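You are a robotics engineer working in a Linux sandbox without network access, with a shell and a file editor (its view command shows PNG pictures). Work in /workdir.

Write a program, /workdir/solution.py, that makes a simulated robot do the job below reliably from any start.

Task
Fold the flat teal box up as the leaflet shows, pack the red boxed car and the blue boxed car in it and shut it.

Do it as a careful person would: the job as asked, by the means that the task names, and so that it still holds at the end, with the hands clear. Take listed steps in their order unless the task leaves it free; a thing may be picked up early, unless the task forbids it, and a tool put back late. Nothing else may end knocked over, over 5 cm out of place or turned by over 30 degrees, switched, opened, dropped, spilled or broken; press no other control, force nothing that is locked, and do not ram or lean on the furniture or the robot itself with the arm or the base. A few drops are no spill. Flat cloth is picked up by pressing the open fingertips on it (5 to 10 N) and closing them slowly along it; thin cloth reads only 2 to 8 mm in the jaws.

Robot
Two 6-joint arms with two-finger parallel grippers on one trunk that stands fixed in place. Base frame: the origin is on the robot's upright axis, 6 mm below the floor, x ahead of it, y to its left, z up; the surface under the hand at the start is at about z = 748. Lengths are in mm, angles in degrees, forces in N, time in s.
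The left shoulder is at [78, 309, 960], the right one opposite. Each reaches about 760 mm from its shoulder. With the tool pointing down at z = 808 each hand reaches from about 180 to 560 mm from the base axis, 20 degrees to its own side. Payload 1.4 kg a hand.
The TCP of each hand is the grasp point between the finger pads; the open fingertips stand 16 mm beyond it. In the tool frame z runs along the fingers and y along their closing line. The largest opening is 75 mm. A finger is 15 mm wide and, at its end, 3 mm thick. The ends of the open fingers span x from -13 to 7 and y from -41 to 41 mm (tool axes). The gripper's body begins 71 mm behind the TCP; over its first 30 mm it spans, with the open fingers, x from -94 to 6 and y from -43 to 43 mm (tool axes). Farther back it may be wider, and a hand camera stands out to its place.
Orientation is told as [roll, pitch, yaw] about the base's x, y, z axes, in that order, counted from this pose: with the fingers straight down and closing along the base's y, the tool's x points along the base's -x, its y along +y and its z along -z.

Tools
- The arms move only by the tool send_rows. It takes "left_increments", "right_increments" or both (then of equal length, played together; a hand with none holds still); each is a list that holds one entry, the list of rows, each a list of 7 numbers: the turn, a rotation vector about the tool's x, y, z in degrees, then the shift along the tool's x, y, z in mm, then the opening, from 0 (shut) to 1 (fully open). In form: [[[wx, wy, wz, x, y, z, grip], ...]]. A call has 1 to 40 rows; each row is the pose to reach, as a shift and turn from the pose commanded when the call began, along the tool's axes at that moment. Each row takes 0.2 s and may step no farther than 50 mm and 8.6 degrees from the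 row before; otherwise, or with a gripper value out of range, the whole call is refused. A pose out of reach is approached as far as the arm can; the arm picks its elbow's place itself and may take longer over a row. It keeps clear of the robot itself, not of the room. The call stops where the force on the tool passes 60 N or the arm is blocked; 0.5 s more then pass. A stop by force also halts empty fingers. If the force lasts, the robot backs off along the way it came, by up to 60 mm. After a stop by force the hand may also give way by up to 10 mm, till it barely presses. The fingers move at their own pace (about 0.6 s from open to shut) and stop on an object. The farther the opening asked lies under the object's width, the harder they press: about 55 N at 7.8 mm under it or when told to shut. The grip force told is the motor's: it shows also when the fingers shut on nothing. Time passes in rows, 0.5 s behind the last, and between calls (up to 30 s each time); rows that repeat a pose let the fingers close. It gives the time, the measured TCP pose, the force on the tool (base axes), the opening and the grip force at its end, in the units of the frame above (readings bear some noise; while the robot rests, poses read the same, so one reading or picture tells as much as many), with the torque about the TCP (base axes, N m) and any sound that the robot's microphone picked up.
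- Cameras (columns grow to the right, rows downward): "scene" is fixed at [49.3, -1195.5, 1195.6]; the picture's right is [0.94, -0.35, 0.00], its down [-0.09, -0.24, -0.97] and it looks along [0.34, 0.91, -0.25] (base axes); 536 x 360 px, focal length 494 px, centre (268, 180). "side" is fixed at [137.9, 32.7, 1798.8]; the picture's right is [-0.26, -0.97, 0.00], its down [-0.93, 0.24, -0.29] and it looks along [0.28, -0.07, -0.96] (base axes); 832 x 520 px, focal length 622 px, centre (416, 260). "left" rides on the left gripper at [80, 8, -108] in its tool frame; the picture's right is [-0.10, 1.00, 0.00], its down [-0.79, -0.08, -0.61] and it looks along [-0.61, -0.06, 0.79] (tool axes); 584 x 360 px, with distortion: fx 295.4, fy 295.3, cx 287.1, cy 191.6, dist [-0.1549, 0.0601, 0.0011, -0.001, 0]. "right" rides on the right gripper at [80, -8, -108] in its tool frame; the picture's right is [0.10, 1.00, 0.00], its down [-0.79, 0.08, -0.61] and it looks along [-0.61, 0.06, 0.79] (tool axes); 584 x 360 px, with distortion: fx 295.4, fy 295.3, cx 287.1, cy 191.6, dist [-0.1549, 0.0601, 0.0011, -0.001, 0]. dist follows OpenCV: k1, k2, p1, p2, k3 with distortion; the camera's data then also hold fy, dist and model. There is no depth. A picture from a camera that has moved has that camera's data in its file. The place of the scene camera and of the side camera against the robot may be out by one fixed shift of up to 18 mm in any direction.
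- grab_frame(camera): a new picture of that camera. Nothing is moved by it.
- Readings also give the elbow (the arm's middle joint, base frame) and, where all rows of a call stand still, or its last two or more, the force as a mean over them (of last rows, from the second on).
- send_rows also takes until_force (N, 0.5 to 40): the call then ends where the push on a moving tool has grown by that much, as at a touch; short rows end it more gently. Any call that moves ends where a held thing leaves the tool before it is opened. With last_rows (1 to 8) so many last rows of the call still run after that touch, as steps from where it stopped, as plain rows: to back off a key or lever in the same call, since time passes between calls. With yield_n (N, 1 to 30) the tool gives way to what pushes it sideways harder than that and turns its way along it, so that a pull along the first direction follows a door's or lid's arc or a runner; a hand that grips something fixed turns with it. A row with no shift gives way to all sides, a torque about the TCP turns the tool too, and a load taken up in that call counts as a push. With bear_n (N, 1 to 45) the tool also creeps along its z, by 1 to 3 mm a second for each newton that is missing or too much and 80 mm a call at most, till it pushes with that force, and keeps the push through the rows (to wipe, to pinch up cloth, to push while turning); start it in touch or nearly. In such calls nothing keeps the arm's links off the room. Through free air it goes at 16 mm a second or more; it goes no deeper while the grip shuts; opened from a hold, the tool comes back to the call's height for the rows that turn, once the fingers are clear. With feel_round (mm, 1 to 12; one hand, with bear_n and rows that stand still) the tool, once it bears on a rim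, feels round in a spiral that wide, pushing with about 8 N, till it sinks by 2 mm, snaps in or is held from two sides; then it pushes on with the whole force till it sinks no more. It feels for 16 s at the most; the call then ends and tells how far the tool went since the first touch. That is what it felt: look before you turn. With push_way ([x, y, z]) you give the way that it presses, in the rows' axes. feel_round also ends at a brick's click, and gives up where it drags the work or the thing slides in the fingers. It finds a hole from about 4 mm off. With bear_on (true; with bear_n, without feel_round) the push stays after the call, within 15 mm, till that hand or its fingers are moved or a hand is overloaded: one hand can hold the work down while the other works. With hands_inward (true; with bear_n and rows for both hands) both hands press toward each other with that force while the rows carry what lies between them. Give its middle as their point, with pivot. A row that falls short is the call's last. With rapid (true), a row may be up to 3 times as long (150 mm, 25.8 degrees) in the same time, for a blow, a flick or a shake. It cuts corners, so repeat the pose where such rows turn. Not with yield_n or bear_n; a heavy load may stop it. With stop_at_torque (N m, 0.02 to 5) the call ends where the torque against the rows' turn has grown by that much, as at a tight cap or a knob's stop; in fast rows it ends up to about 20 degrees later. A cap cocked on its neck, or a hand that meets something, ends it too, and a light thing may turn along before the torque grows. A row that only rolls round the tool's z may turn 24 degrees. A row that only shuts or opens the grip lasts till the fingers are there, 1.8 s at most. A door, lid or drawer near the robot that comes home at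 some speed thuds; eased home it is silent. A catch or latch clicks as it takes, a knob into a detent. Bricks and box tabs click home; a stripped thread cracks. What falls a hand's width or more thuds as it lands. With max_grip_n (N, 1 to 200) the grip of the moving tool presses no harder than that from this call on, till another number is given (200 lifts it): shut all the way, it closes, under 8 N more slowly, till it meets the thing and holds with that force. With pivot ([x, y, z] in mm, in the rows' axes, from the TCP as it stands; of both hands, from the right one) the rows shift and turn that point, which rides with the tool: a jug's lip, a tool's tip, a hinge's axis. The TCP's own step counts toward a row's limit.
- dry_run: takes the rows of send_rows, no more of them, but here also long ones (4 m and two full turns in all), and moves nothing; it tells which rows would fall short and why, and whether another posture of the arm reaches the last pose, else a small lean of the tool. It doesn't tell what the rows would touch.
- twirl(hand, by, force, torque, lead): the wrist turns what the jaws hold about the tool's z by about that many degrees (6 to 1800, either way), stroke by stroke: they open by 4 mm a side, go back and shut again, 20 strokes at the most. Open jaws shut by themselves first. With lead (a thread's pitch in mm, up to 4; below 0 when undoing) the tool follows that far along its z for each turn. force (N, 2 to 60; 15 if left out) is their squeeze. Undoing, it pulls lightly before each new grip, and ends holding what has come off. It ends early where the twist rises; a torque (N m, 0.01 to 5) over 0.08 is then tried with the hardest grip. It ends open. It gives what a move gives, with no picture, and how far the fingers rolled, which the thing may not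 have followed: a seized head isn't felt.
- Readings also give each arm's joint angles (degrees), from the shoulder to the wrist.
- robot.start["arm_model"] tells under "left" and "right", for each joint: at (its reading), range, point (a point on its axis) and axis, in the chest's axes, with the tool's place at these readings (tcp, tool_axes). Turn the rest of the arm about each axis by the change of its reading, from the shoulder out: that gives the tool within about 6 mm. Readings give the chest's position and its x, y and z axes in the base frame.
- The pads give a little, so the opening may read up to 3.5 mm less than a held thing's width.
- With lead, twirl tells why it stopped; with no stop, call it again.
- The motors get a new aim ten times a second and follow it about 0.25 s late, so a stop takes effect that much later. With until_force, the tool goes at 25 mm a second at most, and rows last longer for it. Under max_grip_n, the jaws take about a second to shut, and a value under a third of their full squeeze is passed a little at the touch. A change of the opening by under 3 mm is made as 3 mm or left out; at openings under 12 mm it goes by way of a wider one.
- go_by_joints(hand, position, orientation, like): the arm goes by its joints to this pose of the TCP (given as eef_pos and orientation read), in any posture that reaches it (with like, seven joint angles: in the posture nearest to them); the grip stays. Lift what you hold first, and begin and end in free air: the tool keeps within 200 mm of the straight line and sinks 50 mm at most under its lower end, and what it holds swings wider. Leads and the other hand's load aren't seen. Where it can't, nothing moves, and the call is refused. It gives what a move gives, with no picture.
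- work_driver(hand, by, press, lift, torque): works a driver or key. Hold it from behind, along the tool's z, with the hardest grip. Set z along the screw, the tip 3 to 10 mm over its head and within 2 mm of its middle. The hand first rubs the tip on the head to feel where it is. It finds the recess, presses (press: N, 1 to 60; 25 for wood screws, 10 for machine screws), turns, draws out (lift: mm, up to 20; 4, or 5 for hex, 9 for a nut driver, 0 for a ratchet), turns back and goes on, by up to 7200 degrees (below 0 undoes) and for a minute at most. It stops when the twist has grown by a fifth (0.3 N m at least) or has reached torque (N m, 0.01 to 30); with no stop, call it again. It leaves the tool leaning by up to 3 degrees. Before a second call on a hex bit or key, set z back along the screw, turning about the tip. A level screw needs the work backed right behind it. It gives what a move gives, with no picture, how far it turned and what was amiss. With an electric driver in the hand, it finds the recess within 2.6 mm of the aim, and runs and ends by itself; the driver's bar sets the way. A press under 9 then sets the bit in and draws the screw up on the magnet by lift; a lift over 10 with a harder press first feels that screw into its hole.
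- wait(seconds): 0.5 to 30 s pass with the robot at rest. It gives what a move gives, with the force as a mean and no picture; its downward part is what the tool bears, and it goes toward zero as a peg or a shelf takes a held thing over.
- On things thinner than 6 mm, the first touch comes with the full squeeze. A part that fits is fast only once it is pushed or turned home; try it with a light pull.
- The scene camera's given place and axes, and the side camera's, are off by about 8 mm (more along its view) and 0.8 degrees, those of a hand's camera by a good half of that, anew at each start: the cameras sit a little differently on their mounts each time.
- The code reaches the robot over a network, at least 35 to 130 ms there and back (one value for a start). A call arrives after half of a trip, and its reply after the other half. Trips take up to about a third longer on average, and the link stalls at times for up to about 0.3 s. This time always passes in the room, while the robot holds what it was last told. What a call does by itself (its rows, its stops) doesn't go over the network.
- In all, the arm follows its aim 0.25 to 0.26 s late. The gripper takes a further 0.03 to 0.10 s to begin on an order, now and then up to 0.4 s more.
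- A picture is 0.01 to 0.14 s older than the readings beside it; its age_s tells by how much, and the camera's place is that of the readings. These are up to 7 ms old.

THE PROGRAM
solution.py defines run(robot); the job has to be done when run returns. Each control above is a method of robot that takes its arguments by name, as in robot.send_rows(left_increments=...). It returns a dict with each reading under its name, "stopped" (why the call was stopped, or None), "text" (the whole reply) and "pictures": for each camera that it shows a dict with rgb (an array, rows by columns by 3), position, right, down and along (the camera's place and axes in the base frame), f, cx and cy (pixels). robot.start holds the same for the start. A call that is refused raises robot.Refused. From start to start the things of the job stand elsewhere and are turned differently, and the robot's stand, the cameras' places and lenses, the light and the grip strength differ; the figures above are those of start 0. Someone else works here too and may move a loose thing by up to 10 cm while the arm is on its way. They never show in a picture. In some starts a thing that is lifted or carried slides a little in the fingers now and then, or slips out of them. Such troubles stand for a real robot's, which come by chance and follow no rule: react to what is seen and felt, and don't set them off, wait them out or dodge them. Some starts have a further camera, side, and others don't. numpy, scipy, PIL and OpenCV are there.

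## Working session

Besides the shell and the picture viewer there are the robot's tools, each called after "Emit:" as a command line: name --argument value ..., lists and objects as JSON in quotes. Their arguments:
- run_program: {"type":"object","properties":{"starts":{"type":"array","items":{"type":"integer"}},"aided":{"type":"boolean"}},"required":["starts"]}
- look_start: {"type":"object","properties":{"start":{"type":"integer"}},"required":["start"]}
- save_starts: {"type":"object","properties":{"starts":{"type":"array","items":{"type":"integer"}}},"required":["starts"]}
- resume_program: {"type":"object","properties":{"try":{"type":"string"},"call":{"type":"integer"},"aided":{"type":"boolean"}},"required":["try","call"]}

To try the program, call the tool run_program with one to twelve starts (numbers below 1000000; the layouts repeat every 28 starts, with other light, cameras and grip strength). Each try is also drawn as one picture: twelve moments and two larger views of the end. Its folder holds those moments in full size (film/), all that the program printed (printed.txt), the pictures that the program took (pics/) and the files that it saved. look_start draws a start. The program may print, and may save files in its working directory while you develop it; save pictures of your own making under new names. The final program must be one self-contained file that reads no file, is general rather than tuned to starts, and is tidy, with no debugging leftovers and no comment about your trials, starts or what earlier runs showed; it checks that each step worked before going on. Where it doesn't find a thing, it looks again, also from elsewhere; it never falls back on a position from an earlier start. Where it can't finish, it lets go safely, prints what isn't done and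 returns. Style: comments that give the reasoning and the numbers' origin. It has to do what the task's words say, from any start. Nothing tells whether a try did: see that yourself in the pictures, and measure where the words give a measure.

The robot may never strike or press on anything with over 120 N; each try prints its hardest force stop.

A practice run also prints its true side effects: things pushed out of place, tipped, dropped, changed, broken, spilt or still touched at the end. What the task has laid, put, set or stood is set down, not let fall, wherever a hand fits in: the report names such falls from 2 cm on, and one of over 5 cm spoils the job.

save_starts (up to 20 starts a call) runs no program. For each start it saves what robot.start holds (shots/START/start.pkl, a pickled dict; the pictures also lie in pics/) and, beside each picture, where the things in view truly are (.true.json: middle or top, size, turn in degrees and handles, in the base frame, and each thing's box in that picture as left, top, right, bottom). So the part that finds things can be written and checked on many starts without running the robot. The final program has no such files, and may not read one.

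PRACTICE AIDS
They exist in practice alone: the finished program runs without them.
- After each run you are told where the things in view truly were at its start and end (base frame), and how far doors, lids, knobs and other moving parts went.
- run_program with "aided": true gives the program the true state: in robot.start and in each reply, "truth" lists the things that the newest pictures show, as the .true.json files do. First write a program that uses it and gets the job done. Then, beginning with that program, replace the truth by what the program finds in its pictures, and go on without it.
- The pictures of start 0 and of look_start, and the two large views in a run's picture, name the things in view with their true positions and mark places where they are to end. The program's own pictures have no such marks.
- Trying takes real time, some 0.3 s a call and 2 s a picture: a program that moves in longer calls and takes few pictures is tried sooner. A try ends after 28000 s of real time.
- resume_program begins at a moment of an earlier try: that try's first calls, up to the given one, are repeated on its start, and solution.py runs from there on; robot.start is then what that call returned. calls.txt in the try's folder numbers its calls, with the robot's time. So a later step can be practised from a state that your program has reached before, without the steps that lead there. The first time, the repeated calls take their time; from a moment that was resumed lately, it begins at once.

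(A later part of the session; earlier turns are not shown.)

```bash
cd /workdir && cat src/g_*.py src/h_*.py
```

```text
# ------------------------------------------------- keeping track of the work

# Views of the left hand, mirrored for the right: x and y looked at, the
# camera's heading, lean and its heading, distance.  The first is for parking.
SURVEY = ((430, 225, 160, 15, 160, 380), (430, 50, 135, 15, 135, 390),
          (430, 30, 85, 12, 110, 360), (420, 0, 185, 18, 125, 340))
CAR_VIEWS = ((470, 200, 175, 12, 170, 310), (320, 190, 100, 5, 60, 330), (340, 290, 150, -8, 150, 340))


class Bench:
    """What is known of the box and the cars, and the looks that keep it true."""

    def __init__(self, robot):
        self.link = Link(robot)
        self.arms = self.left, self.right = self.link.arms
        self.frame = Frame(vec(390, 0, 740), 0.0)       # the first search starts here
        self.angles = dict.fromkeys(NAMES, 0.0)
        self.loose = {}                                 # creases that can spring back, with their range
        self.unsure = {}                                # those of them that were worked since last seen
        self.place = None                               # where the box should be: x, y, yaw
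        self.holder = self.carrier = None               # the arm that holds a wall, or a car
        self.cars = {}

    def other(self, arm):
        return self.right if arm is self.left else self.left

    def on_table(self, x, y, yaw=0):
        return Frame(vec(x, y, self.frame.origin[2]), yaw)

    def viewpoint(self, arm, x, y, camera, lean, toward, distance):
        R = tool(arm.sign * camera, lean, arm.sign * toward)
        # This line of sight runs through the part of the picture that the hand leaves free.
        eye = self.on_table(x, arm.sign * y).origin - R @ vec(-.38, 0, .925) * distance
        return Pose(eye - R @ vec(80, 0, -108), R, OPEN, np.zeros(6))

    def view_from(self, arm, viewpoint):
        arm.travel(self.viewpoint(arm, *viewpoint))
        arm.trim()
        return View(arm, self.link.picture(arm))

    def park(self, *arms):
        self.link.travel({arm: self.viewpoint(arm, *SURVEY[0]) for arm in arms}, rest=0, grip=200)

    def survey(self):
        """Find the flat blank and the cars, and calibrate the arms on the blank."""
        self.park(*self.arms)
        views, sights = [], []
        for arm in self.arms:
            views += [self.view_from(arm, viewpoint) for viewpoint in SURVEY]
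            self.park(arm)
        for view in views:
            frames = [view.search(self.on_table(390, 0, yaw), {}, 200, 30, 12) for yaw in range(-120, 181, 60)]
            fit = view.fit(max(frames, key=lambda f: f[0])[1], {}, UNCALIBRATED,
                           reaches=(24, 16, 12, 8, 5, 2.5, 2.5))
            DEV.look(self, view, fit, 'survey')  #dev
            if fit.share > 0.8 and fit.found > 100:
                sights.append((view, fit))
        expect(all(sum(view.arm is arm for view, _ in sights) >= 3 for arm in self.arms), 'the blank is not in sight')
        self.frame = calibrate(self.arms, sights)
        for view in views:
            view.locate()
        self.cars = {colour: find_car(views, colour, self.on_table(400, 180 * arm.sign).origin, 280)
                     for colour, arm in zip(('red', 'blue'), self.arms)}
        DEV.anchor(self)  #dev

    # The box

    def fit_box(self, view, frame):
        angles = dict(self.angles)
        play = {name: 3 if abs(angle) > 5 or name in self.unsure else 0.7 for name, angle in angles.items()}
        fit = view.fit(frame, angles, play=play, skip=self.unsure)
        for name in filter(self.unsure.get, NAMES):
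            angles[name] = fit.angles[name] = view.scan(fit, name, *self.unsure[name])
        if self.unsure:
            fit = view.fit(self.on_table(*fit.frame.origin[:2], fit.frame.yaw), angles, play=play,
                           reaches=(5, 3.5, 2.5, 2.5))
        return fit

    def look(self, arm):
        """Bring the box's place and its creases up to date from this hand's camera."""
        def merit(fit):
            return fit.found * fit.share

        view = View(arm, self.link.picture(arm))
        fit = max((self.fit_box(view, frame) for frame in
                   (self.frame, view.search(self.frame, self.angles, 32, 8, 4)[1])), key=merit)
        if fit.share < 0.7:
            wide = view.search(self.frame, self.angles, 126, 42, 7)[1]
            fit = max(fit, self.fit_box(view, view.search(wide, self.angles, 20, 8, 4)[1]), key=merit)
        DEV.look(self, view, fit, 'look')  #dev
        expect(fit.share > 0.55 and fit.found > 30, 'the box does not look as it should')
        arm.frame, self.frame = fit.frame, self.on_table(*fit.frame.origin[:2], fit.frame.yaw)
        for name, doubt in zip(NAMES, np.sqrt(np.diag(fit.covariance))[6:]):
            if doubt < 2.6 and name in self.loose:
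                self.angles[name] = fit.angles[name]
                self.unsure.pop(name, None)
            elif name in self.unsure and abs(fit.angles[name]) < 15 and fit.seen[name] > 8:
                self.angles[name] = 0               # from above, a flat panel looks like a slightly raised one

    def find_box(self):
        """Look from farther off, with all loose creases in doubt."""
        for viewpoint, arm in product(SURVEY[:0:-1], self.arms):
            self.unsure = dict(self.loose)
            arm.travel(self.viewpoint(arm, *viewpoint))
            try:
                return self.look(arm)
            except Trouble:
                continue
            finally:
                self.park(arm)
        raise Trouble('the box is not in sight')

    def worked(self, name, peak):
        """Card that was bent to `peak` springs back to a good half of it."""
        self.angles[name] = max(self.angles[name], 0.58 * (peak - 14))
        high = np.clip(peak, self.loose.get(name, (0, 0))[1], 108)
        self.loose[name] = self.unsure[name] = (-40 if 'ear' in name else 0, high)

    def is_at(self, place, slack=1):
        return (norm(self.frame.origin[:2] - place[:2]) < 16 * slack
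                and abs(wrap(self.frame.yaw - place[2])) < 5 * slack)

    def hover(self, arm, point, R, gap=OPEN):
        """Go to a point above the work, look, and set the jaws."""
        arm.frame = self.frame
        self.link.travel({arm: arm.at(point, R, OPEN)}, rest=2, grip=200)
        arm.trim()
        self.look(arm)
        expect(not self.place or self.is_at(self.place, 2.5), 'the box has left its place')
        arm.go(arm.at(point, R, OPEN), arm.at(point, R, gap))

    # The cars

    def arm_for(self, colour):
        return self.left if colour == 'red' else self.right

    def seek_car(self, colour):
        """Look for a car from more and more places, on its own side first."""
        for arm in sorted(self.arms, key=lambda arm: arm is not self.arm_for(colour)):
            views = []
            for viewpoint in CAR_VIEWS + SURVEY[1:3]:
                views.append(self.view_from(arm, viewpoint))
                self.cars[colour] = find_car(views, colour, self.on_table(400, 180 * arm.sign).origin, 280)
                DEV.car(self, views, colour)  #dev
                if self.cars[colour].score > 0.48:
                    break
            self.park(arm)
            if self.cars[colour].score > 0.4:
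                return
        raise Trouble(f'the {colour} car is not in sight')


# ------------------------------------------------ moving the box and the cars

# Places of the box (x, y, yaw) where both arms reach the creases of a stage.
FOR_SIDES, FOR_FRONT, FOR_BACK, FOR_WING = (334, 0, 0), (398, 22, -49), (325, 60, -66), (380, 60, -77)
# Where the cars wait (x, y, the camera's heading), clear of the box in all three.
WAITING = {'red': (492, 215, 180), 'blue': (250, -252, 270)}
CAR_GRIP = 9                                # N: holds a carton without denting it
SIDE_WALLS = 'right wall', 'left wall'
FRONT_HOLD = vec(-65.5, 25, 20), tool(270, 15, 90)


def wall_hold(angle, name='right wall', along=35, lean=10, camera=180):
    """Fingertips low on a side wall that stands at `angle`."""
    point = Shape({name: angle}).spot(name, 14, along, CARD / 2)[0]
    return point, turn(PANELS[name].axis * (angle - 90)) @ tool(camera, lean)


def tipped(hold, edge, angle):
    """The hold when the tray is tipped about its floor's edge at u = `edge`."""
    R = turn(V * np.copysign(angle, edge))
    return U * edge + R @ (hold[0] - U * edge), R @ hold[1]


def on_car(place, height, camera, pitch=0, cant=0, opening=0):
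    """Pose with the fingertips at `height` on both sides of a car.  The pads
    widen away from the camera, so their middle lies 6 mm from the tips."""
    R = tool(camera, np.hypot(pitch, cant), camera + atan(cant, pitch))
    return Pose(place + Z * height + heading(camera) * 6 - TIP * R[:, 2], R, opening, np.zeros(6))


class Mover(Bench):
    def between(self, start, place, t):
        """The box's frame part of the way to a place.  It stays near the robot
        for as long as it can, since the leaflet stands close behind the lid."""
        x, y = place[:2] - start.origin[:2]
        return Frame(start.origin + vec(t * x - t * (1 - t) * abs(x), t * y, 0),
                     start.yaw + t * wrap(place[2] - start.yaw))

    def drag(self, x, y):
        """Slide the flat blank with fingertips, which grip it just better than the table does."""
        shift = (x, y) - self.frame.origin[:2]
        way = np.r_[shift * 110 / max(110, norm(shift)), 0] @ self.frame.axes
        spot = (self.frame.from_base(self.on_table(385, 0).origin) - way / 2).clip(-60, 60) + Z * CARD
        arm = self.left if self.frame.to_base(spot + way / 2)[1] > 0 else self.right
        camera = 130 * arm.sign - self.frame.yaw
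        R, press = tool(camera, 10, camera), -Z * 8
        self.hover(arm, spot + Z * 85, R)
        arm.go(arm.at(spot + Z * 8, R, OPEN), step=15)
        arm.go(arm.at(spot, R, OPEN), arm.at(spot, R, OPEN, force=press),
               arm.at(spot + way, R, OPEN, force=press + 3 * way / max(norm(way), 10)), step=7, rest=1)
        self.frame = Frame(self.frame.to_base(0.85 * way), self.frame.yaw)
        arm.go(arm.at(spot + way, R, OPEN), arm.at(spot + way + Z * 100, R, OPEN), rest=1)
        self.look(arm)
        DEV.note('dragged')  #dev
        self.park(arm)

    def pinch(self, arm, hold, thickness):
        """Take hold of a standing wall."""
        point, R = hold
        self.hover(arm, point - R[:, 2] * 70, R, 32)
        arm.go(arm.at(point, R, 32), step=12)
        expect(arm.tip()[2] < point[2] + 9, 'the fingers did not get down over the wall')
        arm.jaws(0, grip=48, rest=3)
        DEV.note('pinched', arm)  #dev
        expect(abs(arm.width - thickness) < 1 + thickness / 4, 'the wall is not between the fingers')
        self.holder = arm

    def carry(self, arm, hold, place):
        """Slide the box by the wall that is held."""
        start, poses = arm.frame, []
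        for t in sweep(0, 1, 0.2):
            arm.frame = self.between(start, place, t)
            poses.append(arm.at(*hold))
        self.place, self.frame = place, self.on_table(*place)
        arm.go(*poses, step=8, swing=3, rest=2, loaded=True)
        DEV.note('carried', arm)  #dev

    def unpinch(self, arm, hold):
        point, R = hold
        arm.go(arm.at(point, R))
        arm.jaws(24)
        self.holder = None
        arm.go(arm.at(point - R[:, 2] * 65, R, 24), step=20)

    def let_go(self):
        """Ease off, set down a car that is held, and draw back along the fingers."""
        for arm in sorted(self.arms, key=lambda arm: arm is self.holder):
            p, R = arm.pose()
            here, height = Pose(p, R, arm.aim.opening, np.zeros(6)), p[2] - self.frame.origin[2]
            with suppress(Trouble):
                arm.travel(here)
                if arm is self.carrier and arm.width > 20:
                    arm.go(here._replace(p=p - Z * (height - TIP - 6)), step=7, rest=2)
            with suppress(Trouble):
                arm.jaws(min(OPEN, arm.width + 16) if arm.width > 1 else 0)
                arm.go(arm.aim._replace(p=arm.aim.p - R[:, 2] * np.clip(170 - height, 0, 80)), step=15)
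        self.holder = self.carrier = None
        for arm in self.arms:
            with suppress(Trouble):
                self.park(arm)
        DEV.note('let go')  #dev

    def wall_holds(self, place):
        """Holds by which an arm gets the box to a place or part of the way, the best first."""
        walls = [name for name in SIDE_WALLS if self.angles[name] > 48]
        for t, lean, along, name, camera, arm in product((1, 0.75, 0.5, 0.25), (0, 12, -12, 22, -22), (0, 35, -35),
                                                         walls, (180, 0), self.arms):
            point, R = hold = wall_hold(self.angles[name], name, along, lean, camera)
            poses = []
            for part in (0, t / 2, t):
                arm.frame = self.between(self.frame, place, part)
                poses += [arm.at(point, R), arm.at(point - R[:, 2] * 70, R)]
            if arm.can_reach(*poses, elbow=40):
                yield arm, hold, (*arm.frame.origin[:2], arm.frame.yaw)

    def hold_at(self, arm, hold, thickness, place):
        """Have the box at a place, held by a wall and pressed to the table."""
        if not self.holder:
            self.pinch(arm, hold, thickness)
        if not self.is_at(place):
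            self.carry(arm, hold, place)
        self.place = place
        arm.go(arm.at(*hold, force=-Z * 6), rest=1)

    def bring(self, place, slack=1):
        """Move the box to a place by one of its side walls."""
        for _ in range(5):
            if self.is_at(place, slack):
                self.place = place
                return
            self.place = None
            self.park(*self.arms)
            arm, hold, goal = next(self.wall_holds(place), (None,) * 3)
            expect(arm, 'no wall is within reach')
            DEV.say('bring', arm.name, hold[0], np.round(goal))  #dev
            self.pinch(arm, hold, 2.2)
            self.carry(arm, hold, goal)
            self.unpinch(arm, hold)
            arm.jaws(OPEN, rest=2)
            self.look(arm)
            self.park(arm)
        raise Trouble('the box does not get to its place')

    def grasp(self, arm, place, yaw):
        """The most upright grasp of a car within reach: camera, pitch, cant."""
        home = atan(*(arm.points[0] - place)[1::-1]) % 360
        for lean in sorted(range(-32, 41, 8), key=abs):
            for camera in sorted((yaw % 360, (yaw + 180) % 360), key=lambda c: abs(c - home)):
                grasp = camera, lean * cos(home - camera), np.clip(lean * sin(home - camera), -14, 14)
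                if arm.can_reach(on_car(place, 5, *grasp), on_car(place, 70, *grasp)):
                    return grasp
        raise Trouble('a car is out of reach')

    def pick_car(self, arm, colour):
        """Grip a car and raise it just off the table."""
        for _ in range(4):
            car = self.cars[colour]
            grasp = self.grasp(arm, car.place, car.yaw)
            arm.travel(on_car(car.place, 70, *grasp, OPEN), rest=2)
            arm.trim()
            views = [View(arm, self.link.picture(arm))]
            seen = self.cars[colour] = find_car(views, colour, car.place, 110)
            DEV.car(self, views, colour)  #dev
            expect(seen.score > 0.4, f'the {colour} car is not where it was')
            if norm(seen.place - car.place) < 15 and abs(wrap(seen.yaw - car.yaw, 180)) < 12:
                break
        grasp = (grasp[0] + wrap(seen.yaw - grasp[0], 180),) + grasp[1:]
        arm.go(on_car(seen.place, 55, *grasp, 66), on_car(seen.place, 8, *grasp, 66), step=12, rest=1)
        expect(norm(arm.pose()[0] - arm.aim.p) < 10, f'the fingers did not get down beside the {colour} car')
        arm.jaws(0, grip=CAR_GRIP, rest=2)
        DEV.note(f'gripped {colour} {np.round(grasp)}', arm)  #dev
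        expect(20 < arm.width < 46, f'the {colour} car is not between the fingers')
        self.carrier = arm
        arm.go(on_car(seen.place, 19, *grasp), step=6, loaded=True)
        return grasp[:2]

    def carry_car(self, arm, colour, stops, pitch=0):
        """Carry it by way of (place, height of its underside, camera) stops."""
        try:
            arm.go(*(on_car(place, 8 + height, camera, pitch) for place, height, camera in stops),
                   step=14, swing=6, rest=1, loaded=True)
        finally:
            self.cars[colour] = self.cars[colour]._replace(
                place=self.on_table(*arm.pose()[0][:2]).origin, score=0)
        expect(arm.width > 20, f'the {colour} car has left the fingers')

    def set_car_down(self, arm, colour, place, camera, pitch=0):
        # Aiming low makes up for the arm's friction, so the car stands before it is let go.
        arm.go(on_car(place, 4, camera, pitch), step=7, rest=2, loaded=True)
        DEV.note(f'set {colour} {arm.pose()[0] - arm.aim.p}', arm)  #dev
        expect(arm.pose()[0][2] < arm.aim.p[2] + 13, f'the {colour} car does not get down')
        opening = arm.width + 12
        arm.go(on_car(place, 7, camera, pitch), on_car(place, 7, camera, pitch, 0, opening))
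        self.carrier = None
        arm.go(on_car(place, 75, camera, pitch, 0, opening), step=15, grip=200)
        self.cars[colour] = self.cars[colour]._replace(place=place, yaw=camera, score=1)

    def put_aside(self, colour):
        """Move a car to its waiting place, unless the blank still lies there."""
        x, y, camera = WAITING[colour]
        goal = self.on_table(x, y, camera)
        outline = self.frame.from_base(goal.to_base(np.c_[CAR_RIM[:, :2] * (105, 170), 0 * CAR_RIM[:, 0]]))
        if any(panel.covers(outline).any() for panel in PANELS.values()):
            return
        if self.cars[colour].score < 0.4:
            self.seek_car(colour)
        if norm(self.cars[colour].place - goal.origin) < 10 and abs(wrap(self.cars[colour].yaw - camera, 180)) < 20:
            return
        arm = self.arm_for(colour)
        first, pitch = self.pick_car(arm, colour)
        start = self.cars[colour].place
        # The way bends toward the middle of the table, where nothing else stands.
        middle = (start + 2 * goal.origin) / 3 - V * arm.sign * min(30, 0.1 * norm(start - goal.origin))
        self.carry_car(arm, colour, [(middle, 11, camera), (goal.origin, 11, camera)], pitch)
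        self.set_car_down(arm, colour, goal.origin, camera, pitch)
        self.park(arm)

    def pack(self, colour):
        """Set a car in its half of the tray.  It goes low as far as it can."""
        arm = self.arm_for(colour)
        if self.cars[colour].score < 0.4:
            self.seek_car(colour)
        first, pitch = self.pick_car(arm, colour)
        goal = self.frame.to_base((2, 30 * arm.sign, CARD))
        if arm is self.left:
            beside, camera = self.frame.to_base((0, 125, 0)), (self.frame.yaw + 180) % 360
            before = camera
        else:                               # between the lid and the robot's body
            beside, camera, before = self.frame.to_base((100, -130, 0)), self.frame.yaw % 360, 264
        self.carry_car(arm, colour, [((self.cars[colour].place + beside) / 2, 11, (first + before) / 2),
                                     (beside, 11, before), (beside, 55, before),
                                     ((beside + goal) / 2, 54, before), (goal, 52, camera), (goal, 15, camera)], pitch)
        self.set_car_down(arm, colour, goal, camera, pitch)
        arm.jaws(OPEN, rest=2)
        views = [View(arm, self.link.picture(arm))]
        self.cars[colour] = find_car(views, colour, goal, 25)
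        DEV.car(self, views, colour)  #dev
```

```bash
cd /workdir && cat src/i_*.py
```

```text
# ------------------------------------------------------------------ folding

# Strokes that fold an ear.  At each angle of the ear: the camera's heading, the
# lean and its heading, and the fingertips' place along and up the ear.
EAR_STROKES = {
    'right front ear': ((0, 270, 20, 270, 36, 23), (145, 270, 20, 270, 36, 23)),
    'left front ear': ((0, 265, 18, 135, 45, 15), (45, 262, 22, 135, 45, 15),
                       (110, 226, 8, 135, 45, 22), (140, 213, 8, 135, 45, 22)),
    'right back ear': ((0, 175, 22, -25, 38, 20), (168, 200, 22, 15, 38, 20)),
    'left back ear': ((0, 200, 22, -5, 38, 20), (168, 185, 22, -25, 38, 20)),
}
# N that pin the card while a panel is still flat, and once it is up.  Fingers
# grip card with about a third of their push, and lifting a flat panel takes 5 N.
PRESS = 46, 29
STROKES = 20                                # on slippery card the bite holds only now and then
ROLL = ('front wall', 'wall top', 'inner wall')
ROLL_LINE = 25                              # v of the hand that rolls the front


def rolling_tool(pitch):
    """Jaws across the front wall, the wrist leaning by `pitch` away from the tray."""
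    return turn(V * -pitch) @ tool(270, np.interp(pitch, (20, 36), (15, 8)), 90)


def on_inner_wall(angles, reach=32):
    return Shape(dict(zip(ROLL, angles))).spot('inner wall', reach, ROLL_LINE, -1.2)


class Folder(Mover):
    def hold_down(self, arm, u, v):
        """Press the floor to the table with shut fingers."""
        R, spot = tool(180, 22, 90 * arm.sign), vec(u, v, CARD)
        self.hover(arm, spot + Z * 72, R, 0)
        arm.go(arm.at(spot + Z * 7, R), step=15)
        arm.go(arm.at(spot, R), arm.at(spot, R, force=-Z * 18), step=5)

    def lift_off(self, arm):
        eased = arm.aim._replace(wrench=np.zeros(6))
        arm.go(eased, eased._replace(p=eased.p + Z * 80), step=20)

    def stance(self, name, leans):
        """The most upright way for a hand to straddle a side wall's crease, if any."""
        panel, arms = PANELS[name], self.arms if name == 'right wall' else self.arms[::-1]
        for lean, along, camera, arm in product(leans, (0, -20, 20, -40, 40), (180, 0), arms):
            arm.frame, R = self.frame, tool(camera, lean)
            spot = panel.out * (panel.hinge - 25) + U * along + Z * CARD
            if arm.can_reach(arm.at(spot + panel.out * 25 + Z * 68, R), elbow=46, *(
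                    arm.at(spot, turn(panel.axis * tilt) @ R, 65, -panel.out, -Z * force)
                    for tilt, force in ((-4, 0), (0, PRESS[0]), (12, PRESS[0]), (38, PRESS[1])))):
                return arm, name, along, R

    def crease(self, arm, name, along, R, peak, enough, tilt=38):
        """One stroke that folds up a panel beside one that lies on the table.
        Returns True instead if the panel already stands high enough."""
        panel = PANELS[name]
        hinge = panel.out * panel.hinge + abs(panel.axis) * along + Z * CARD
        self.hover(arm, hinge + Z * 68, R)
        if self.angles[name] > enough:
            return True
        self.straddle(arm, name, hinge, R, peak, np.interp(self.angles[name], (25, 45), (tilt, 26)))
        return False

    def raise_side_wall(self, name):
        busy = None
        for _ in range(STROKES):
            stance = self.stance(name, (0, -10, 10, -20, 20))
            expect(stance, f'the {name} is out of reach')
            DEV.say('stance', stance[0].name, stance[1:3], stance[3][:, 0], stance[3][:, 2])  #dev
            if stance[0] is not busy:
                busy = stance[0]
                self.park(self.other(busy))
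            if self.crease(*stance, 135, 58):
                return self.park(busy)
        raise Trouble(f'the {name} does not stay up')

    def straddle(self, arm, name, hinge, R, peak, tilt):
        """One finger stands on the card inside the crease; the other bites the
        panel's edge and lifts it as the hand tilts.  Once the panel is steep
        enough, shutting the jaws bends it over."""
        panel, start = PANELS[name], self.angles[name]
        inside = min(panel.length + 7, 70 - panel.length * cos(start))
        level = -2.7                        # at this tilt the outer finger is down on the table
        hard, light = np.interp(start, (6, 24), PRESS), PRESS[1]

        def rise(a):
            """The panel's angle to the line between the fingertips."""
            return np.degrees(np.arcsin(min(0.97, sin(start) + inside / panel.length * sin(a - level))))

        def span(a):
            return inside * cos(a) + panel.length * cos(rise(a)) + CARD / 2 * sin(rise(a))

        def pose(a, gap, force=0, bite=0, shove=0, height=0):
            return arm.at(hinge - panel.out * inside + Z * height, turn(panel.axis * a) @ R, gap,
                          -panel.out, -(Z + panel.out * shove) * force, max(gap - bite, 0))

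        def lifting(a):
            # A tilted wrist gives way so far that the full press would count as blocked.
            return pose(a, span(a) - 1, np.interp(a, (9, 30), (hard, light)), 11,
                        np.interp(rise(a), (25, 45), (0.16, 0)))

        wide, near = min(OPEN, span(level) + 12), span(level)
        arm.go(pose(level - 1, wide, height=13), step=15, rest=1)
        arm.trim()
        # A shove lets the table's friction take over part of the bite from the inner finger.
        arm.go(pose(level - 1, wide), pose(level - 1, wide, 4), pose(level, wide, hard, 0, 0.08),
               pose(level, near, hard, 13, 0.08), step=6, rest=4, grip=0.44 * hard)
        DEV.note('shut', arm, -panel.out)  #dev
        self.worked(name, tilt + rise(tilt))
        arm.go(pose(level, near, hard, 13, 0.16), *map(lifting, sweep(level, 20, 3.3)))
        DEV.note('broken', arm, -panel.out)  #dev
        arm.go(*map(lifting, sweep(20, tilt, 3.3)), rest=1, grip=0.46 * light)
        DEV.note(f'top {rise(tilt) + tilt:.0f} {span(tilt):.0f}', arm, -panel.out)  #dev
        if rise(tilt) > 60:
            # The outer finger pushes on the panel's edge at first, later with its tip on the face.
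            gap = min(inside * cos(tilt) + panel.length * cos(peak - tilt) + CARD / 2 if peak < tilt + 90 else OPEN,
                      (inside * sin(peak) + CARD / 2) / sin(peak - tilt))
            self.worked(name, peak)
            arm.go(*(pose(tilt, g, light, 4) for g in sweep(arm.width, gap, 4)), rest=2, grip=18)
            DEV.note(f'over {gap:.0f}', arm, -panel.out)  #dev
        wide = np.clip(arm.width + 18, 58, OPEN)
        arm.go(*(pose(tilt, arm.width + t * (wide - arm.width), light * (1 - t)) for t in sweep(0, 1, 0.13)),
               pose(tilt - 12, wide, height=22), pose(tilt - 20, wide, height=50), step=15)
        DEV.note('open', arm, -panel.out)  #dev

    def overbend_left_wall(self):
        """No hand is free for the left wall while the front is rolled, so it
        has to stand upright by itself: press it nearly flat."""
        arm, peak = self.left, 160

        def push(angle, share=1, down=0):
            point, normal = Shape({'left wall': angle}).spot('left wall', 34, 0, -1.5)
            # Past 133 degrees the ears scrape on their neighbours.
            force = normal * np.interp(angle, (65, 133, 140, 150, 160), (0, 4.5, 9, 15, 16)) * share - Z * down
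            return point, tool(180, np.interp(angle, (30, 120, 170), (45, 28, 15)), 90), 0, None, force

        for _ in range(3):
            first = min(45, self.angles['left wall'] - 20)
            point, R = push(first)[:2]
            self.hover(arm, point + Z * 65, R, 0)
            if self.angles['left wall'] > 80:
                return
            self.hold_down(self.right, 0, -25)
            arm.go(*(arm.at(*push(angle)) for angle in np.r_[first, sweep(first, peak, 5.1)]), step=12, rest=1)
            for down in range(2, 13, 2):
                DEV.note('peak', arm)  #dev
                if arm.tip()[2] < 17.5:
                    break
                arm.go(arm.at(*push(peak, 1, down)), rest=1)
            self.worked('left wall', peak)
            for name in ('left front ear', 'left back ear'):
                self.angles[name] = -35
                self.loose[name] = self.unsure[name] = (-60, 5)
            point, R = push(60)[:2]
            arm.go(*(arm.at(*push(angle, 0.5)) for angle in range(peak, 59, -8)), arm.at(point + Z * 65, R), step=12)
            self.lift_off(self.right)
            DEV.note('free')  #dev
        raise Trouble('the left wall does not stay upright')

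    def fold_ear(self, arm, name, enough, helper=None):
        """Push an ear round with the side of the shut fingers."""
        side, stroke = name.split()[0], np.array(EAR_STROKES[name])
        wall, sign, peak = side + ' wall', 1 if side == 'left' else -1, stroke[-1, 0]

        def push(angle, share=1, clear=0):
            camera, lean, toward, reach, height = (np.interp(angle, stroke[:, 0], row) for row in stroke.T[1:])
            R = tool(camera, lean, toward)
            point, normal = Shape({wall: self.angles[wall], name: angle}).touch(
                name, reach, sign * (PANELS[wall].hinge + height), R)
            return point - normal * clear, R, 0, None, normal * share * (0.7 + max(angle, 0) / 140)

        for _ in range(4):
            point, R = push(min(self.angles[name], 70), 0, 9)[:2]
            self.hover(arm, point + Z * 55, R, 0)
            if self.angles[name] > enough:
                return
            if helper:
                self.hold_down(helper, 25, 15)
            first = self.angles[name]
            point, R = push(first, 0, 9)[:2]
            arm.go(arm.at(point + Z * 45, R), arm.at(point, R), step=12)
            self.worked(name, peak)
            arm.go(*(arm.at(*push(angle)) for angle in sweep(first, peak, 8)), rest=2)
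            DEV.note(f'ear {push(peak)[0]}', arm)  #dev
            free = self.angles[name] - 18
            point, R = push(free)[:2]
            arm.go(*(arm.at(*push(angle, 0)) for angle in sweep(peak, free, 10)), arm.at(point + Z * 55, R), step=15)
            if helper:
                self.lift_off(helper)
                self.park(helper)
            DEV.note('free')  #dev
            peak = min(peak + 6, 174)
        raise Trouble(f'the {name} does not stay folded')

    def raise_front_wall(self):
        """Tip the tray, get a finger under the front and lift it.  The right
        hand keeps its wall leaning out until the front wall has the ears."""
        left, right = self.arms
        self.hover(left, vec(-178, ROLL_LINE, 65), rolling_tool(25), 0)
        right.go(right.at(*wall_hold(80)), right.at(*tipped(wall_hold(80), 69, 15)), step=6, swing=3, rest=1)
        DEV.note('tipped', right)  #dev
        left.go(*(left.at((u, ROLL_LINE, z), rolling_tool(pitch))
                  for u, z, pitch in ((-170, 35, 30), (-162, 17, 36), (-139, 16, 36))), step=10, rest=1)
        DEV.note('under', left)  #dev
        right.go(right.at(*wall_hold(80), force=-Z * 2), step=4, swing=2, rest=1)
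        DEV.note('down', right)  #dev
        self.worked('front wall', 85)
        poses, top, inner = [], self.angles['wall top'], self.angles['inner wall']
        for angle, pitch in ((25, 36), (45, 34), (70, 28)):
            point, normal = on_inner_wall((angle, top + 3, inner + 2), 25)
            poses.append(left.at(point, rolling_tool(pitch), force=normal * 2))
        left.go(*poses, step=6, rest=1)
        right.go(right.at(*wall_hold(94), force=-Z * 5), swing=3, rest=1)
        DEV.note('upright', left)  #dev
        self.angles.update({'right wall': 92, 'wall top': top + 6, 'inner wall': inner + 6,
                            'left front ear': 84, 'right front ear': 88})
        self.look(left)
        expect(self.angles['front wall'] > 45, 'the front wall did not come up')

    def gather_front_wall(self):
        """Raise a front that has been rolled before and has sprung open."""
        left, right = self.arms
        R = rolling_tool(36)
        self.hover(left, vec(-135, ROLL_LINE, 90), rolling_tool(28))
        left.go(left.at((-135, ROLL_LINE, 35), R, OPEN, -U), left.at((-125, ROLL_LINE, 18), R, OPEN, -U), step=10)
        left.go(left.at((-85, ROLL_LINE, 21), R, OPEN, -U, U * 2), step=5, rest=1)
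        right.go(right.at(*wall_hold(94), force=-Z * 5), swing=3, rest=1)
        left.go(left.at((-71.5, ROLL_LINE, 22), R, OPEN, -U, U * 4), step=5, rest=1)
        DEV.note('gathered', left, -U)  #dev

    def roll_inner_wall(self):
        """Bend the top over, then take both walls between the fingers and
        draw the inner one down."""
        arm, force = self.left, 2.5
        bends = (7, 5, 28), (26, 13, 36), (45, 15, 36), (60, 16, 30), (74, 17, 22)
        if self.angles['wall top'] + self.angles['inner wall'] < 60:
            self.raise_front_wall()
        else:
            self.gather_front_wall()
            bends = bends[-1:]
        self.worked('wall top', 74)
        for top, inner, pitch in bends:
            point, normal = on_inner_wall((90, top, inner))
            force = arm.shove(point, normal, rolling_tool(pitch), force, 10, 46, U)
        expect(arm.tip(-U)[2] < 40, 'the top of the front wall does not bend over')
        self.worked('inner wall', 122)
        # With the rear finger held against the front wall, the other cannot slide off.
        for top, inner, pitch in ((82, 25, 15), (82, 42, 8), (82, 61, -4)):
            point, normal = on_inner_wall((90, top, inner))
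            gap = (point[0] + 70.5) / cos(pitch) - 1
            arm.go(arm.at(point, rolling_tool(pitch), gap, U, normal * force + U * 3 - Z * 2 * (top > 80)),
                   step=5, rest=1)
            DEV.note(f'{top} {inner} {point} {arm.tip(-U)}', arm, U)  #dev
        # The tabs are longer than the wall is high and wedge against the floor.
        # Rocking the hand back while it squeezes lifts the inner wall over that.
        for _ in range(4):
            arm.go(arm.at((gap / 2 - 71, ROLL_LINE, 21), rolling_tool(-10), gap, force=-Z * 4), swing=3, rest=1)
            DEV.note('forward', arm, U)  #dev
            arm.go(*(arm.at((-65, ROLL_LINE, 21), rolling_tool(pitch), force=U * 2 - Z * 4) for pitch in (-10, 4, 0)),
                   step=4, swing=2, rest=2)
            DEV.note('pinched', arm, U)  #dev
            gap = arm.width + 5
            if arm.width < 10:
                break
        expect(6 < arm.width < 11, 'the inner wall does not lie against the front wall')

    def lock_tabs(self):
        """With the tabs over their slots, a press on the wall's top drives them
        in.  The sloping backs of the fingers lie across it, so they can't miss."""
        left, right = self.arms
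        self.unpinch(right, wall_hold(92))
        right.frame = self.frame
        R, spot, way = tool(180, 35, -16), vec(-77, -55, 43), U * 0.1 - Z
        right.go(right.at(spot + (20, -10, 30), R), right.at(spot + Z * 16, R), rest=2)
        right.go(right.at(spot, R), right.at(spot, R, force=way * 6), step=6, rest=1)
        DEV.note('on', right)  #dev
        right.go(right.at(spot, R, force=way * 22), rest=1)
        DEV.note('pressed', right)  #dev
        # The pinch holds the inner wall up.  Pinched anew, it drags the tabs into the slots.
        for opening in (12.5, 0, 12.5, 0):
            left.jaws(opening, rest=2)
            DEV.note('anew', left)  #dev
        left.go(left.at((-65, ROLL_LINE, 21), rolling_tool(0)))
        left.jaws(24, rest=1)
        DEV.note('let go', right)  #dev
        right.go(right.at(spot + Z * 2, R), right.at(spot + Z * 16, R), right.at(spot + (25, -10, 45), R))
        DEV.note('locked', right)  #dev
        left.go(left.at(FRONT_HOLD[0] - FRONT_HOLD[1][:, 2] * 65, FRONT_HOLD[1], 24), step=20)
        self.park(left)
        for v in (-10, 25, -35):
            R, spot = tool(180, 44), vec(-77, v, 43)
            right.go(right.at(spot + Z * 35, R), right.at(spot + Z * 14, R), rest=1)
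            right.go(right.at(spot, R), right.at(spot, R, force=-Z * 28), step=6, rest=2)
            DEV.note('home', right)  #dev
            right.go(right.at(spot, R), right.at(spot + Z * 16, R), right.at(spot + (25, 0, 45), R))
            if self.link.clicks > 1:
                break
        DEV.note('off', right)  #dev
        right.go(right.at((130, -130, 130), tool(240, 10, 0), OPEN))
        expect(self.link.clicks > 1, 'the tabs did not click home')
        for name in ROLL + SIDE_WALLS + ('left front ear', 'right front ear'):
            self.angles[name] = 90
            self.loose.pop(name, None)
            self.unsure.pop(name, None)
```

```bash
cd /workdir && cat src/j_*.py src/f_*.py; cat w_all.py wx.py
```

```text
# ------------------------------------------------------------------ the lid

def on_lid(back, lid, reach):
    return Shape({'back wall': back, 'lid': lid}).spot('lid', reach, 0, -2.2)


def on_flap(lid, flap):
    return Shape({'back wall': 90, 'lid': lid, 'flap': flap}).spot('flap', 19, 0, -2.2)[0]


FLAP_TOOL = tool(270, 22, 130)
CREASE_MOMENT = 120                         # N mm that bend a long crease


class Job(Folder):
    def push_lid(self, back, lid, reach, lean, share=1.0, gap=0, extra=NOTHING):
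        point, normal = on_lid(back, lid, reach)
        return self.right.at(point, tool(270, lean, 0), gap, -U if gap else None,
                             normal * share * CREASE_MOMENT / reach + extra)

    def raise_back_wall(self):
        """Tip the tray, get a finger under the lid and push it up.  The back
        wall sinks again to about 35 degrees, which leaves the tray open."""
        left, right = self.arms
        self.hover(right, vec(262, 0, 75), tool(270, 20, 0), 0)
        left.go(left.at(*tipped(FRONT_HOLD, -70.5, 14)), swing=3, rest=1)
        DEV.note('tipped', left)  #dev
        right.go(right.at((255, 0, 25), tool(270, 36, 0)), right.at((215, 0, 15), tool(270, 42, 0)), step=10, rest=1)
        left.go(left.at(*FRONT_HOLD, force=-Z * 6), swing=3, rest=1)
        DEV.note('down', right)  #dev
        self.worked('back wall', 76)
        right.go(*(self.push_lid(back, 8, reach, lean, 0.8)
                   for back, reach, lean in ((25, 105, 42), (45, 95, 42), (70, 85, 32), (92, 75, 20))), step=10, rest=2)
        DEV.note('up', right)  #dev
        right.go(*(self.push_lid(back, 0, reach, lean, 0)
                   for back, reach, lean in ((80, 85, 28), (60, 105, 38), (36, 125, 38), (34, 155, 22))),
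                 right.at((270, -20, 160), tool(270, 15, 0)), step=15)
        DEV.note('rest')  #dev

    def lower_lid(self):
        left, right = self.arms
        self.hover(left, vec(-100, 0, 80), FLAP_TOOL, 0)
        self.hover(right, vec(280, -30, 170), tool(270, 15, 0), 72)
        back = self.angles['back wall']
        left.go(left.at((-85, 0, 25), FLAP_TOOL), left.at((-73, 0, 25), FLAP_TOOL), step=10)
        right.go(self.push_lid(back - 7, 0, 150, 30, 0, 72), self.push_lid(back - 6, 0, 115, 40, 0, 72), step=15)
        self.worked('back wall', 90)
        self.worked('lid', 68)
        right.go(self.push_lid(65, 0, 112, 34, 1, 72), self.push_lid(91, 8, 105, 25, 1, 72), step=8, rest=1)
        DEV.note('up', right, -U)  #dev
        for down in (3, 4.5, 6, 7.5, 9):
            right.go(self.push_lid(91, 10, 52, 28, 1, 72, -Z * down), step=8, rest=1)
            reach = norm((right.tip(-U) - on_lid(90, 0, 0)[0])[::2])
            DEV.note(f'slid {reach:.0f}', right, -U)  #dev
            if reach < 57:
                break
        right.go(*(self.push_lid(91, lid, reach, 33, 1, 72, -Z * 1.5) for lid in (20, 27, 34)), step=8, rest=1)
        DEV.note('34', right, -U)  #dev
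        left.go(left.at((-105, 0, 40), FLAP_TOOL), left.at((-115, 0, 105), FLAP_TOOL), step=15)
        right.go(*(self.push_lid(91, lid, reach, 33, 1, 72, U * cos(lid) * 1.5) for lid in range(38, 69, 6)),
                 step=8, rest=1)
        point, normal = on_lid(90, 68, reach)
        DEV.note(f'arc {point}', right, -U)  #dev
        extra = normal * (right.shove(point, normal, tool(270, 33, 0), 2.2, 6, 72, -U) - 2.2)
        gap = (71.5 - point[0]) / cos(33) - 1
        right.go(self.push_lid(90, 68, reach, 33, 1, gap, extra), rest=2)
        DEV.note(f'backed {extra}', right, -U)  #dev
        DEV.peek(self, left)  #dev
        return reach, gap, extra

    def shut(self):
        left, right = self.arms
        reach, gap, extra = self.lower_lid()
        first, force = self.angles['flap'], 4
        left.go(left.at(on_flap(68, first - 25), FLAP_TOOL), step=15, rest=1)
        for lid, flap, share in ((68, first, 0), (68, first + 15, .8), (68, 108, 1), (68, 108, 1), (73, 106, 1), (79, 103, 1)):
            push = force * share * vec(sin(lid), 0, -cos(lid)) - Z * (lid - 68) / 8
            self.link.move({left: [left.at(on_flap(lid, flap), FLAP_TOOL, force=push)],
                            right: [self.push_lid(90, lid, reach, 33, 1 - 0.45 * share, gap, extra - U * force * share * 0.6)]},
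                           step=4, rest=2)
            DEV.note(f'{lid} {flap:.0f} {force:.1f} {on_flap(lid, flap)} rear {right.tip(U)}', left)  #dev
            if flap > 100:
                force = np.clip(force + 0.2 * (right.tip(U)[0] - 71.5 - left.tip()[0] + on_flap(lid, flap)[0]), 2, 10)
        self.link.move({left: [left.at(on_flap(79, 103) - U * 8, FLAP_TOOL)],
                        right: [self.push_lid(90, 81, reach, 33, 1.65, gap, extra)]}, step=4, rest=1)
        DEV.note('eased')  #dev
        left.go(left.at((-100, 0, 70), FLAP_TOOL))
        right.go(*(self.push_lid(90, 91, reach, 25, share, 70) for share in (1.8, 2.4)), step=4, rest=2)
        DEV.note('pressed', right, -U)  #dev
        right.go(self.push_lid(90, 91, reach, 25, 0, 70), self.push_lid(90, 40, reach, 25, 0, 70),
                 right.at((120, 0, 150), tool(270, 20, 0), OPEN), step=8)
        self.angles.update({'back wall': 88, 'lid': 93, 'flap': 86})
        self.worked('lid', 100)
        self.park(left, right)
        self.link.wait(5)
        DEV.views(self)  #dev
        DEV.note('off')  #dev

    def lay_out(self):
        for colour in WAITING:
            self.put_aside(colour)
        # A side wall is the handle by which the box is moved, so one is raised where the blank lies.
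        for _ in range(5):
            walls = [name for name in SIDE_WALLS if self.stance(name, (0, -10, 10))]
            if max(map(self.angles.get, SIDE_WALLS)) > 48:
                break
            if walls:
                self.raise_side_wall(max(walls, key=self.angles.get))
            else:
                self.drag(360, 0)
        self.bring(FOR_SIDES)
        for colour in WAITING:
            self.put_aside(colour)

    def fold_sides(self):
        for name in SIDE_WALLS:
            self.bring(FOR_SIDES)
            if self.angles[name] < 55:
                self.raise_side_wall(name)
        self.bring(FOR_SIDES)
        self.overbend_left_wall()

    def fold_first_ear(self):
        self.fold_ear(self.right, 'right front ear', 62, helper=self.left)

    def fold_front(self):
        left, right = self.arms
        self.hover(right, vec(40, -100, 90), wall_hold(75)[1])
        start = self.angles['right wall']
        self.hold_at(right, wall_hold(start), 2.2, FOR_FRONT)
        right.go(*(right.at(*wall_hold(angle), force=-Z * 8) for angle in sweep(start, 82, 8)), swing=4, rest=2)
        self.angles['right wall'] = 82
        if self.angles['front wall'] < 25:
            self.fold_ear(left, 'left front ear', 60)
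        self.roll_inner_wall()
        self.lock_tabs()

    def fold_back_ears(self):
        self.hold_at(self.left, FRONT_HOLD, 8.8, FOR_BACK)
        self.fold_ear(self.right, 'right back ear', 84)
        self.fold_ear(self.right, 'left back ear', 84)

    def fold_wings(self):
        for name, place, R, along, peak, enough, tilt in (('right wing', FOR_WING, tool(0), 190, 174, 88, 29),
                                                          ('left wing', FOR_BACK, tool(0), 190, 174, 88, 38),
                                                          ('flap', FOR_BACK, tool(270), 0, 122, 54, 38)):
            if self.angles[name] > enough and name not in self.unsure:
                continue
            self.hold_at(self.left, FRONT_HOLD, 8.8, place)
            expect(any(self.crease(self.right, name, along, R, peak, enough, tilt) for _ in range(STROKES)),
                   f'the {name} does not stay up')

    def fold_back_wall(self):
        if self.angles['back wall'] < 28:
            self.hold_at(self.left, FRONT_HOLD, 8.8, FOR_BACK)
            self.raise_back_wall()
            self.unpinch(self.left, FRONT_HOLD)
        self.hover(self.left, vec(-60, 25, 95), tool(200, 10, 135))
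        expect(self.angles['back wall'] > 28, 'the back wall does not stay up')

    def pack_red(self):
        self.pack('red')
        self.park(self.left)

    def pack_blue(self):
        right = self.right
        self.park(right)
        self.pack('blue')
        right.go(right.at((30, -31, 170), tool(-20, 8, 0), OPEN), right.at((200, -31, 185), tool(270), OPEN))

    def attempt(self, step):
        """Do a step.  After any trouble let go, see how things stand, and take it up again."""
        for count in range(ATTEMPTS):
            try:
                if count and self.cars:
                    self.find_box()
                    if self.place:
                        self.bring(self.place, 1.8)
                step(self)
                return True
            except Trouble as trouble:
                print(trouble)
                DEV.trouble(trouble)  #dev
                self.let_go()
        return False


ATTEMPTS = 5
STEPS = (('find the box and the cars', Job.survey), ('lay out the work', Job.lay_out),
         ('fold the side walls', Job.fold_sides), ('fold the front ears', Job.fold_first_ear),
         ('roll and lock the front wall', Job.fold_front), ('fold the back ears', Job.fold_back_ears),
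         ("fold the lid's wings and flap", Job.fold_wings), ('fold the back wall', Job.fold_back_wall),
         ('pack the red car', Job.pack_red), ('pack the blue car', Job.pack_blue), ('shut the box', Job.shut))


def run(robot):
    job = Job(robot)
    for k, (_, step) in enumerate(STEPS):
        if not job.attempt(step):
            print('Not done:', ', '.join(what for what, _ in STEPS[k:]))
            return
    print('The box is folded, packed and shut.')

# ---------------------------------------------------------- seeing the cars

Car = namedtuple('Car', 'place yaw length score')
CAR_LENGTH, CAR_HEIGHT = 86, 28             # middle of the sizes; the width is 0.42 of the length
# Points along the four sides of a carton, in lengths, with their outward normals.
CAR_RIM = np.array([(a, s * 0.21, 0, s) for s in (-1, 1) for a in np.linspace(-0.43, 0.43, 6)]
                   + [(s * 0.5, a, s, 0) for s in (-1, 1) for a in np.linspace(-0.16, 0.16, 6)])


def car_tint(view, colour):
    """High on the carton, also under glare; low on the wood and its shadows."""
    r, g, b = np.moveaxis(cv2.GaussianBlur(view.rgb, (0, 0), 0.7), 2, 0)
    if colour == 'red':
        return (r - g - 1.2 * np.maximum(g - b, 0)) / (r + g + 150)
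    return (b - np.maximum(g, r - 40)) / (b + g + 40)


def car_scores(tints, places, yaw, length, margin):
    """How well a carton shows at each of the places, from 0 to 1."""
    axes = turn(Z * yaw)[:, :2]
    rim, out = places[:, None] + length * CAR_RIM[:, :2] @ axes.T, CAR_RIM[:, 2:] @ axes.T
    top = places[:, None] + Z * CAR_HEIGHT + np.outer((-.46, .46, -.37, .37), length * axes[:, 0])
    total = weight = 0
    for view, tint in tints.items():
        # The outline runs along the foot of the sides in view and the top of the others.
        outline = rim + Z * CAR_HEIGHT * (np.sum((view.eye - rim) * out, axis=2, keepdims=True) < 0)
        pixels = view.pixels(np.hstack([outline - margin * out, outline + 1.5 * margin * out, top]))
        inside, outside, ends, panel = np.split(
            map_coordinates(tint, np.moveaxis(pixels, -1, 0)[::-1], order=1), [24, 48, 50], axis=1)
        free = view.lookup(view.free, pixels)
        sides = (np.tanh((inside - outside) / 0.1) * free[:, :24]).reshape(-1, 4, 6).mean(2)
        # The top has a white panel between coloured ends.
        printed = (np.tanh((ends - panel) / 0.1) * free[:, 50:]).mean(1)
        total = total + np.c_[sides, printed]
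        weight = weight + np.c_[free[:, :24].reshape(-1, 4, 6).mean(2), free[:, 50:].mean(1)]
    marks = np.sort(total / np.maximum(weight, 1), axis=1)
    return marks @ vec(.3, .25, .2, .15, .1)         # the weak marks tell a carton from a mat's corner


def find_car(views, colour, near, reach):
    """The likeliest carton of that colour within `reach` of `near`, at its height."""
    def grid(centre, half, step):
        steps = np.arange(-half, half + 0.1, step)
        return centre + np.array([(x, y, 0) for x in steps for y in steps])

    tints, places = {view: car_tint(view, colour) for view in views}, grid(near, reach, 5)
    places = places[np.any([view.lookup(cv2.dilate(tint, np.ones((35, 35))) * view.free > 0.07,
                                        view.pixels(places + Z * CAR_HEIGHT / 2))
                            for view, tint in tints.items()], axis=0)]
    best = Car(near, 0, CAR_LENGTH, 0)
    if len(places) == 0:
        return best
    yaws = np.arange(0, 180, 10)
    scores = np.array([car_scores(tints, places, yaw, CAR_LENGTH, 3.5) for yaw in yaws])
    for _ in range(3):
        k, at = np.unravel_index(scores.argmax(), scores.shape)
        fine = grid(places[at], 6, 1.5)
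        for yaw in yaws[k] + np.arange(-7.5, 8, 2.5):
            for length in CAR_LENGTH + vec(-7, -3.5, 0, 3.5, 7):
                found = car_scores(tints, fine, yaw, length, 1.5)
                if found.max() > best.score:
                    best = Car(fine[found.argmax()], yaw, length, found.max())
        scores[:, np.linalg.norm(places - places[at], axis=1) < 12] = -1
    return best

import sys; sys.path.insert(0,'/workdir')
import box,traceback,glob
from box import *
from devh import *
box.ATTEMPTS=3; box.print=lambda *a:0
def run(robot):
    k0=0
    if robot.start['t']>1:
        f=[f for f in sorted(glob.glob('/workdir/runs/*/state_*.pkl')) if f[14:17]>='073']
        key=[*robot.start['left_eef_pos'],*robot.start['right_eef_pos']]
        f=min(f[::-1],key=lambda f:round(norm(np.concatenate([a.reading[0] for a in pickle.load(open(f,'rb'))[0].arms])-key),2))
        job=DEV.restore(robot,f); k0=int(f[f.rindex('_')+1:-4]); DEV.say('FROM',f)
    else: job=Job(Counted(robot))
    DEV.dump('start.pkl',load(f[:f.rindex('/')]+'/start.pkl')[0] if k0 else {k:v for k,v in robot.start.items() if k!='pictures'})
    for k in range(k0,len(STEPS)):
        if k>k0: DEV.save(job,k)
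        if not job.attempt(STEPS[k][1]): print('FAILED',k); return
    DEV.say('DONE')
import sys; sys.path.insert(0,'/workdir')
import box,traceback,glob
from box import *
from devh import *
def restore(robot):
    f=[f for f in sorted(glob.glob('/workdir/runs/*/state_*.pkl')) if f[14:17]>='073']
    key=[*robot.start['left_eef_pos'],*robot.start['right_eef_pos']]
    f=min(f[::-1],key=lambda f:round(norm(np.concatenate([a.reading[0] for a in pickle.load(open(f,'rb'))[0].arms])-key),2))
    job=DEV.restore(robot,f); k0=int(f[f.rindex('_')+1:-4]); DEV.say('FROM',f); DEV.dump('start.pkl',load(f[:f.rindex('/')]+'/start.pkl')[0])
    return job,k0
```

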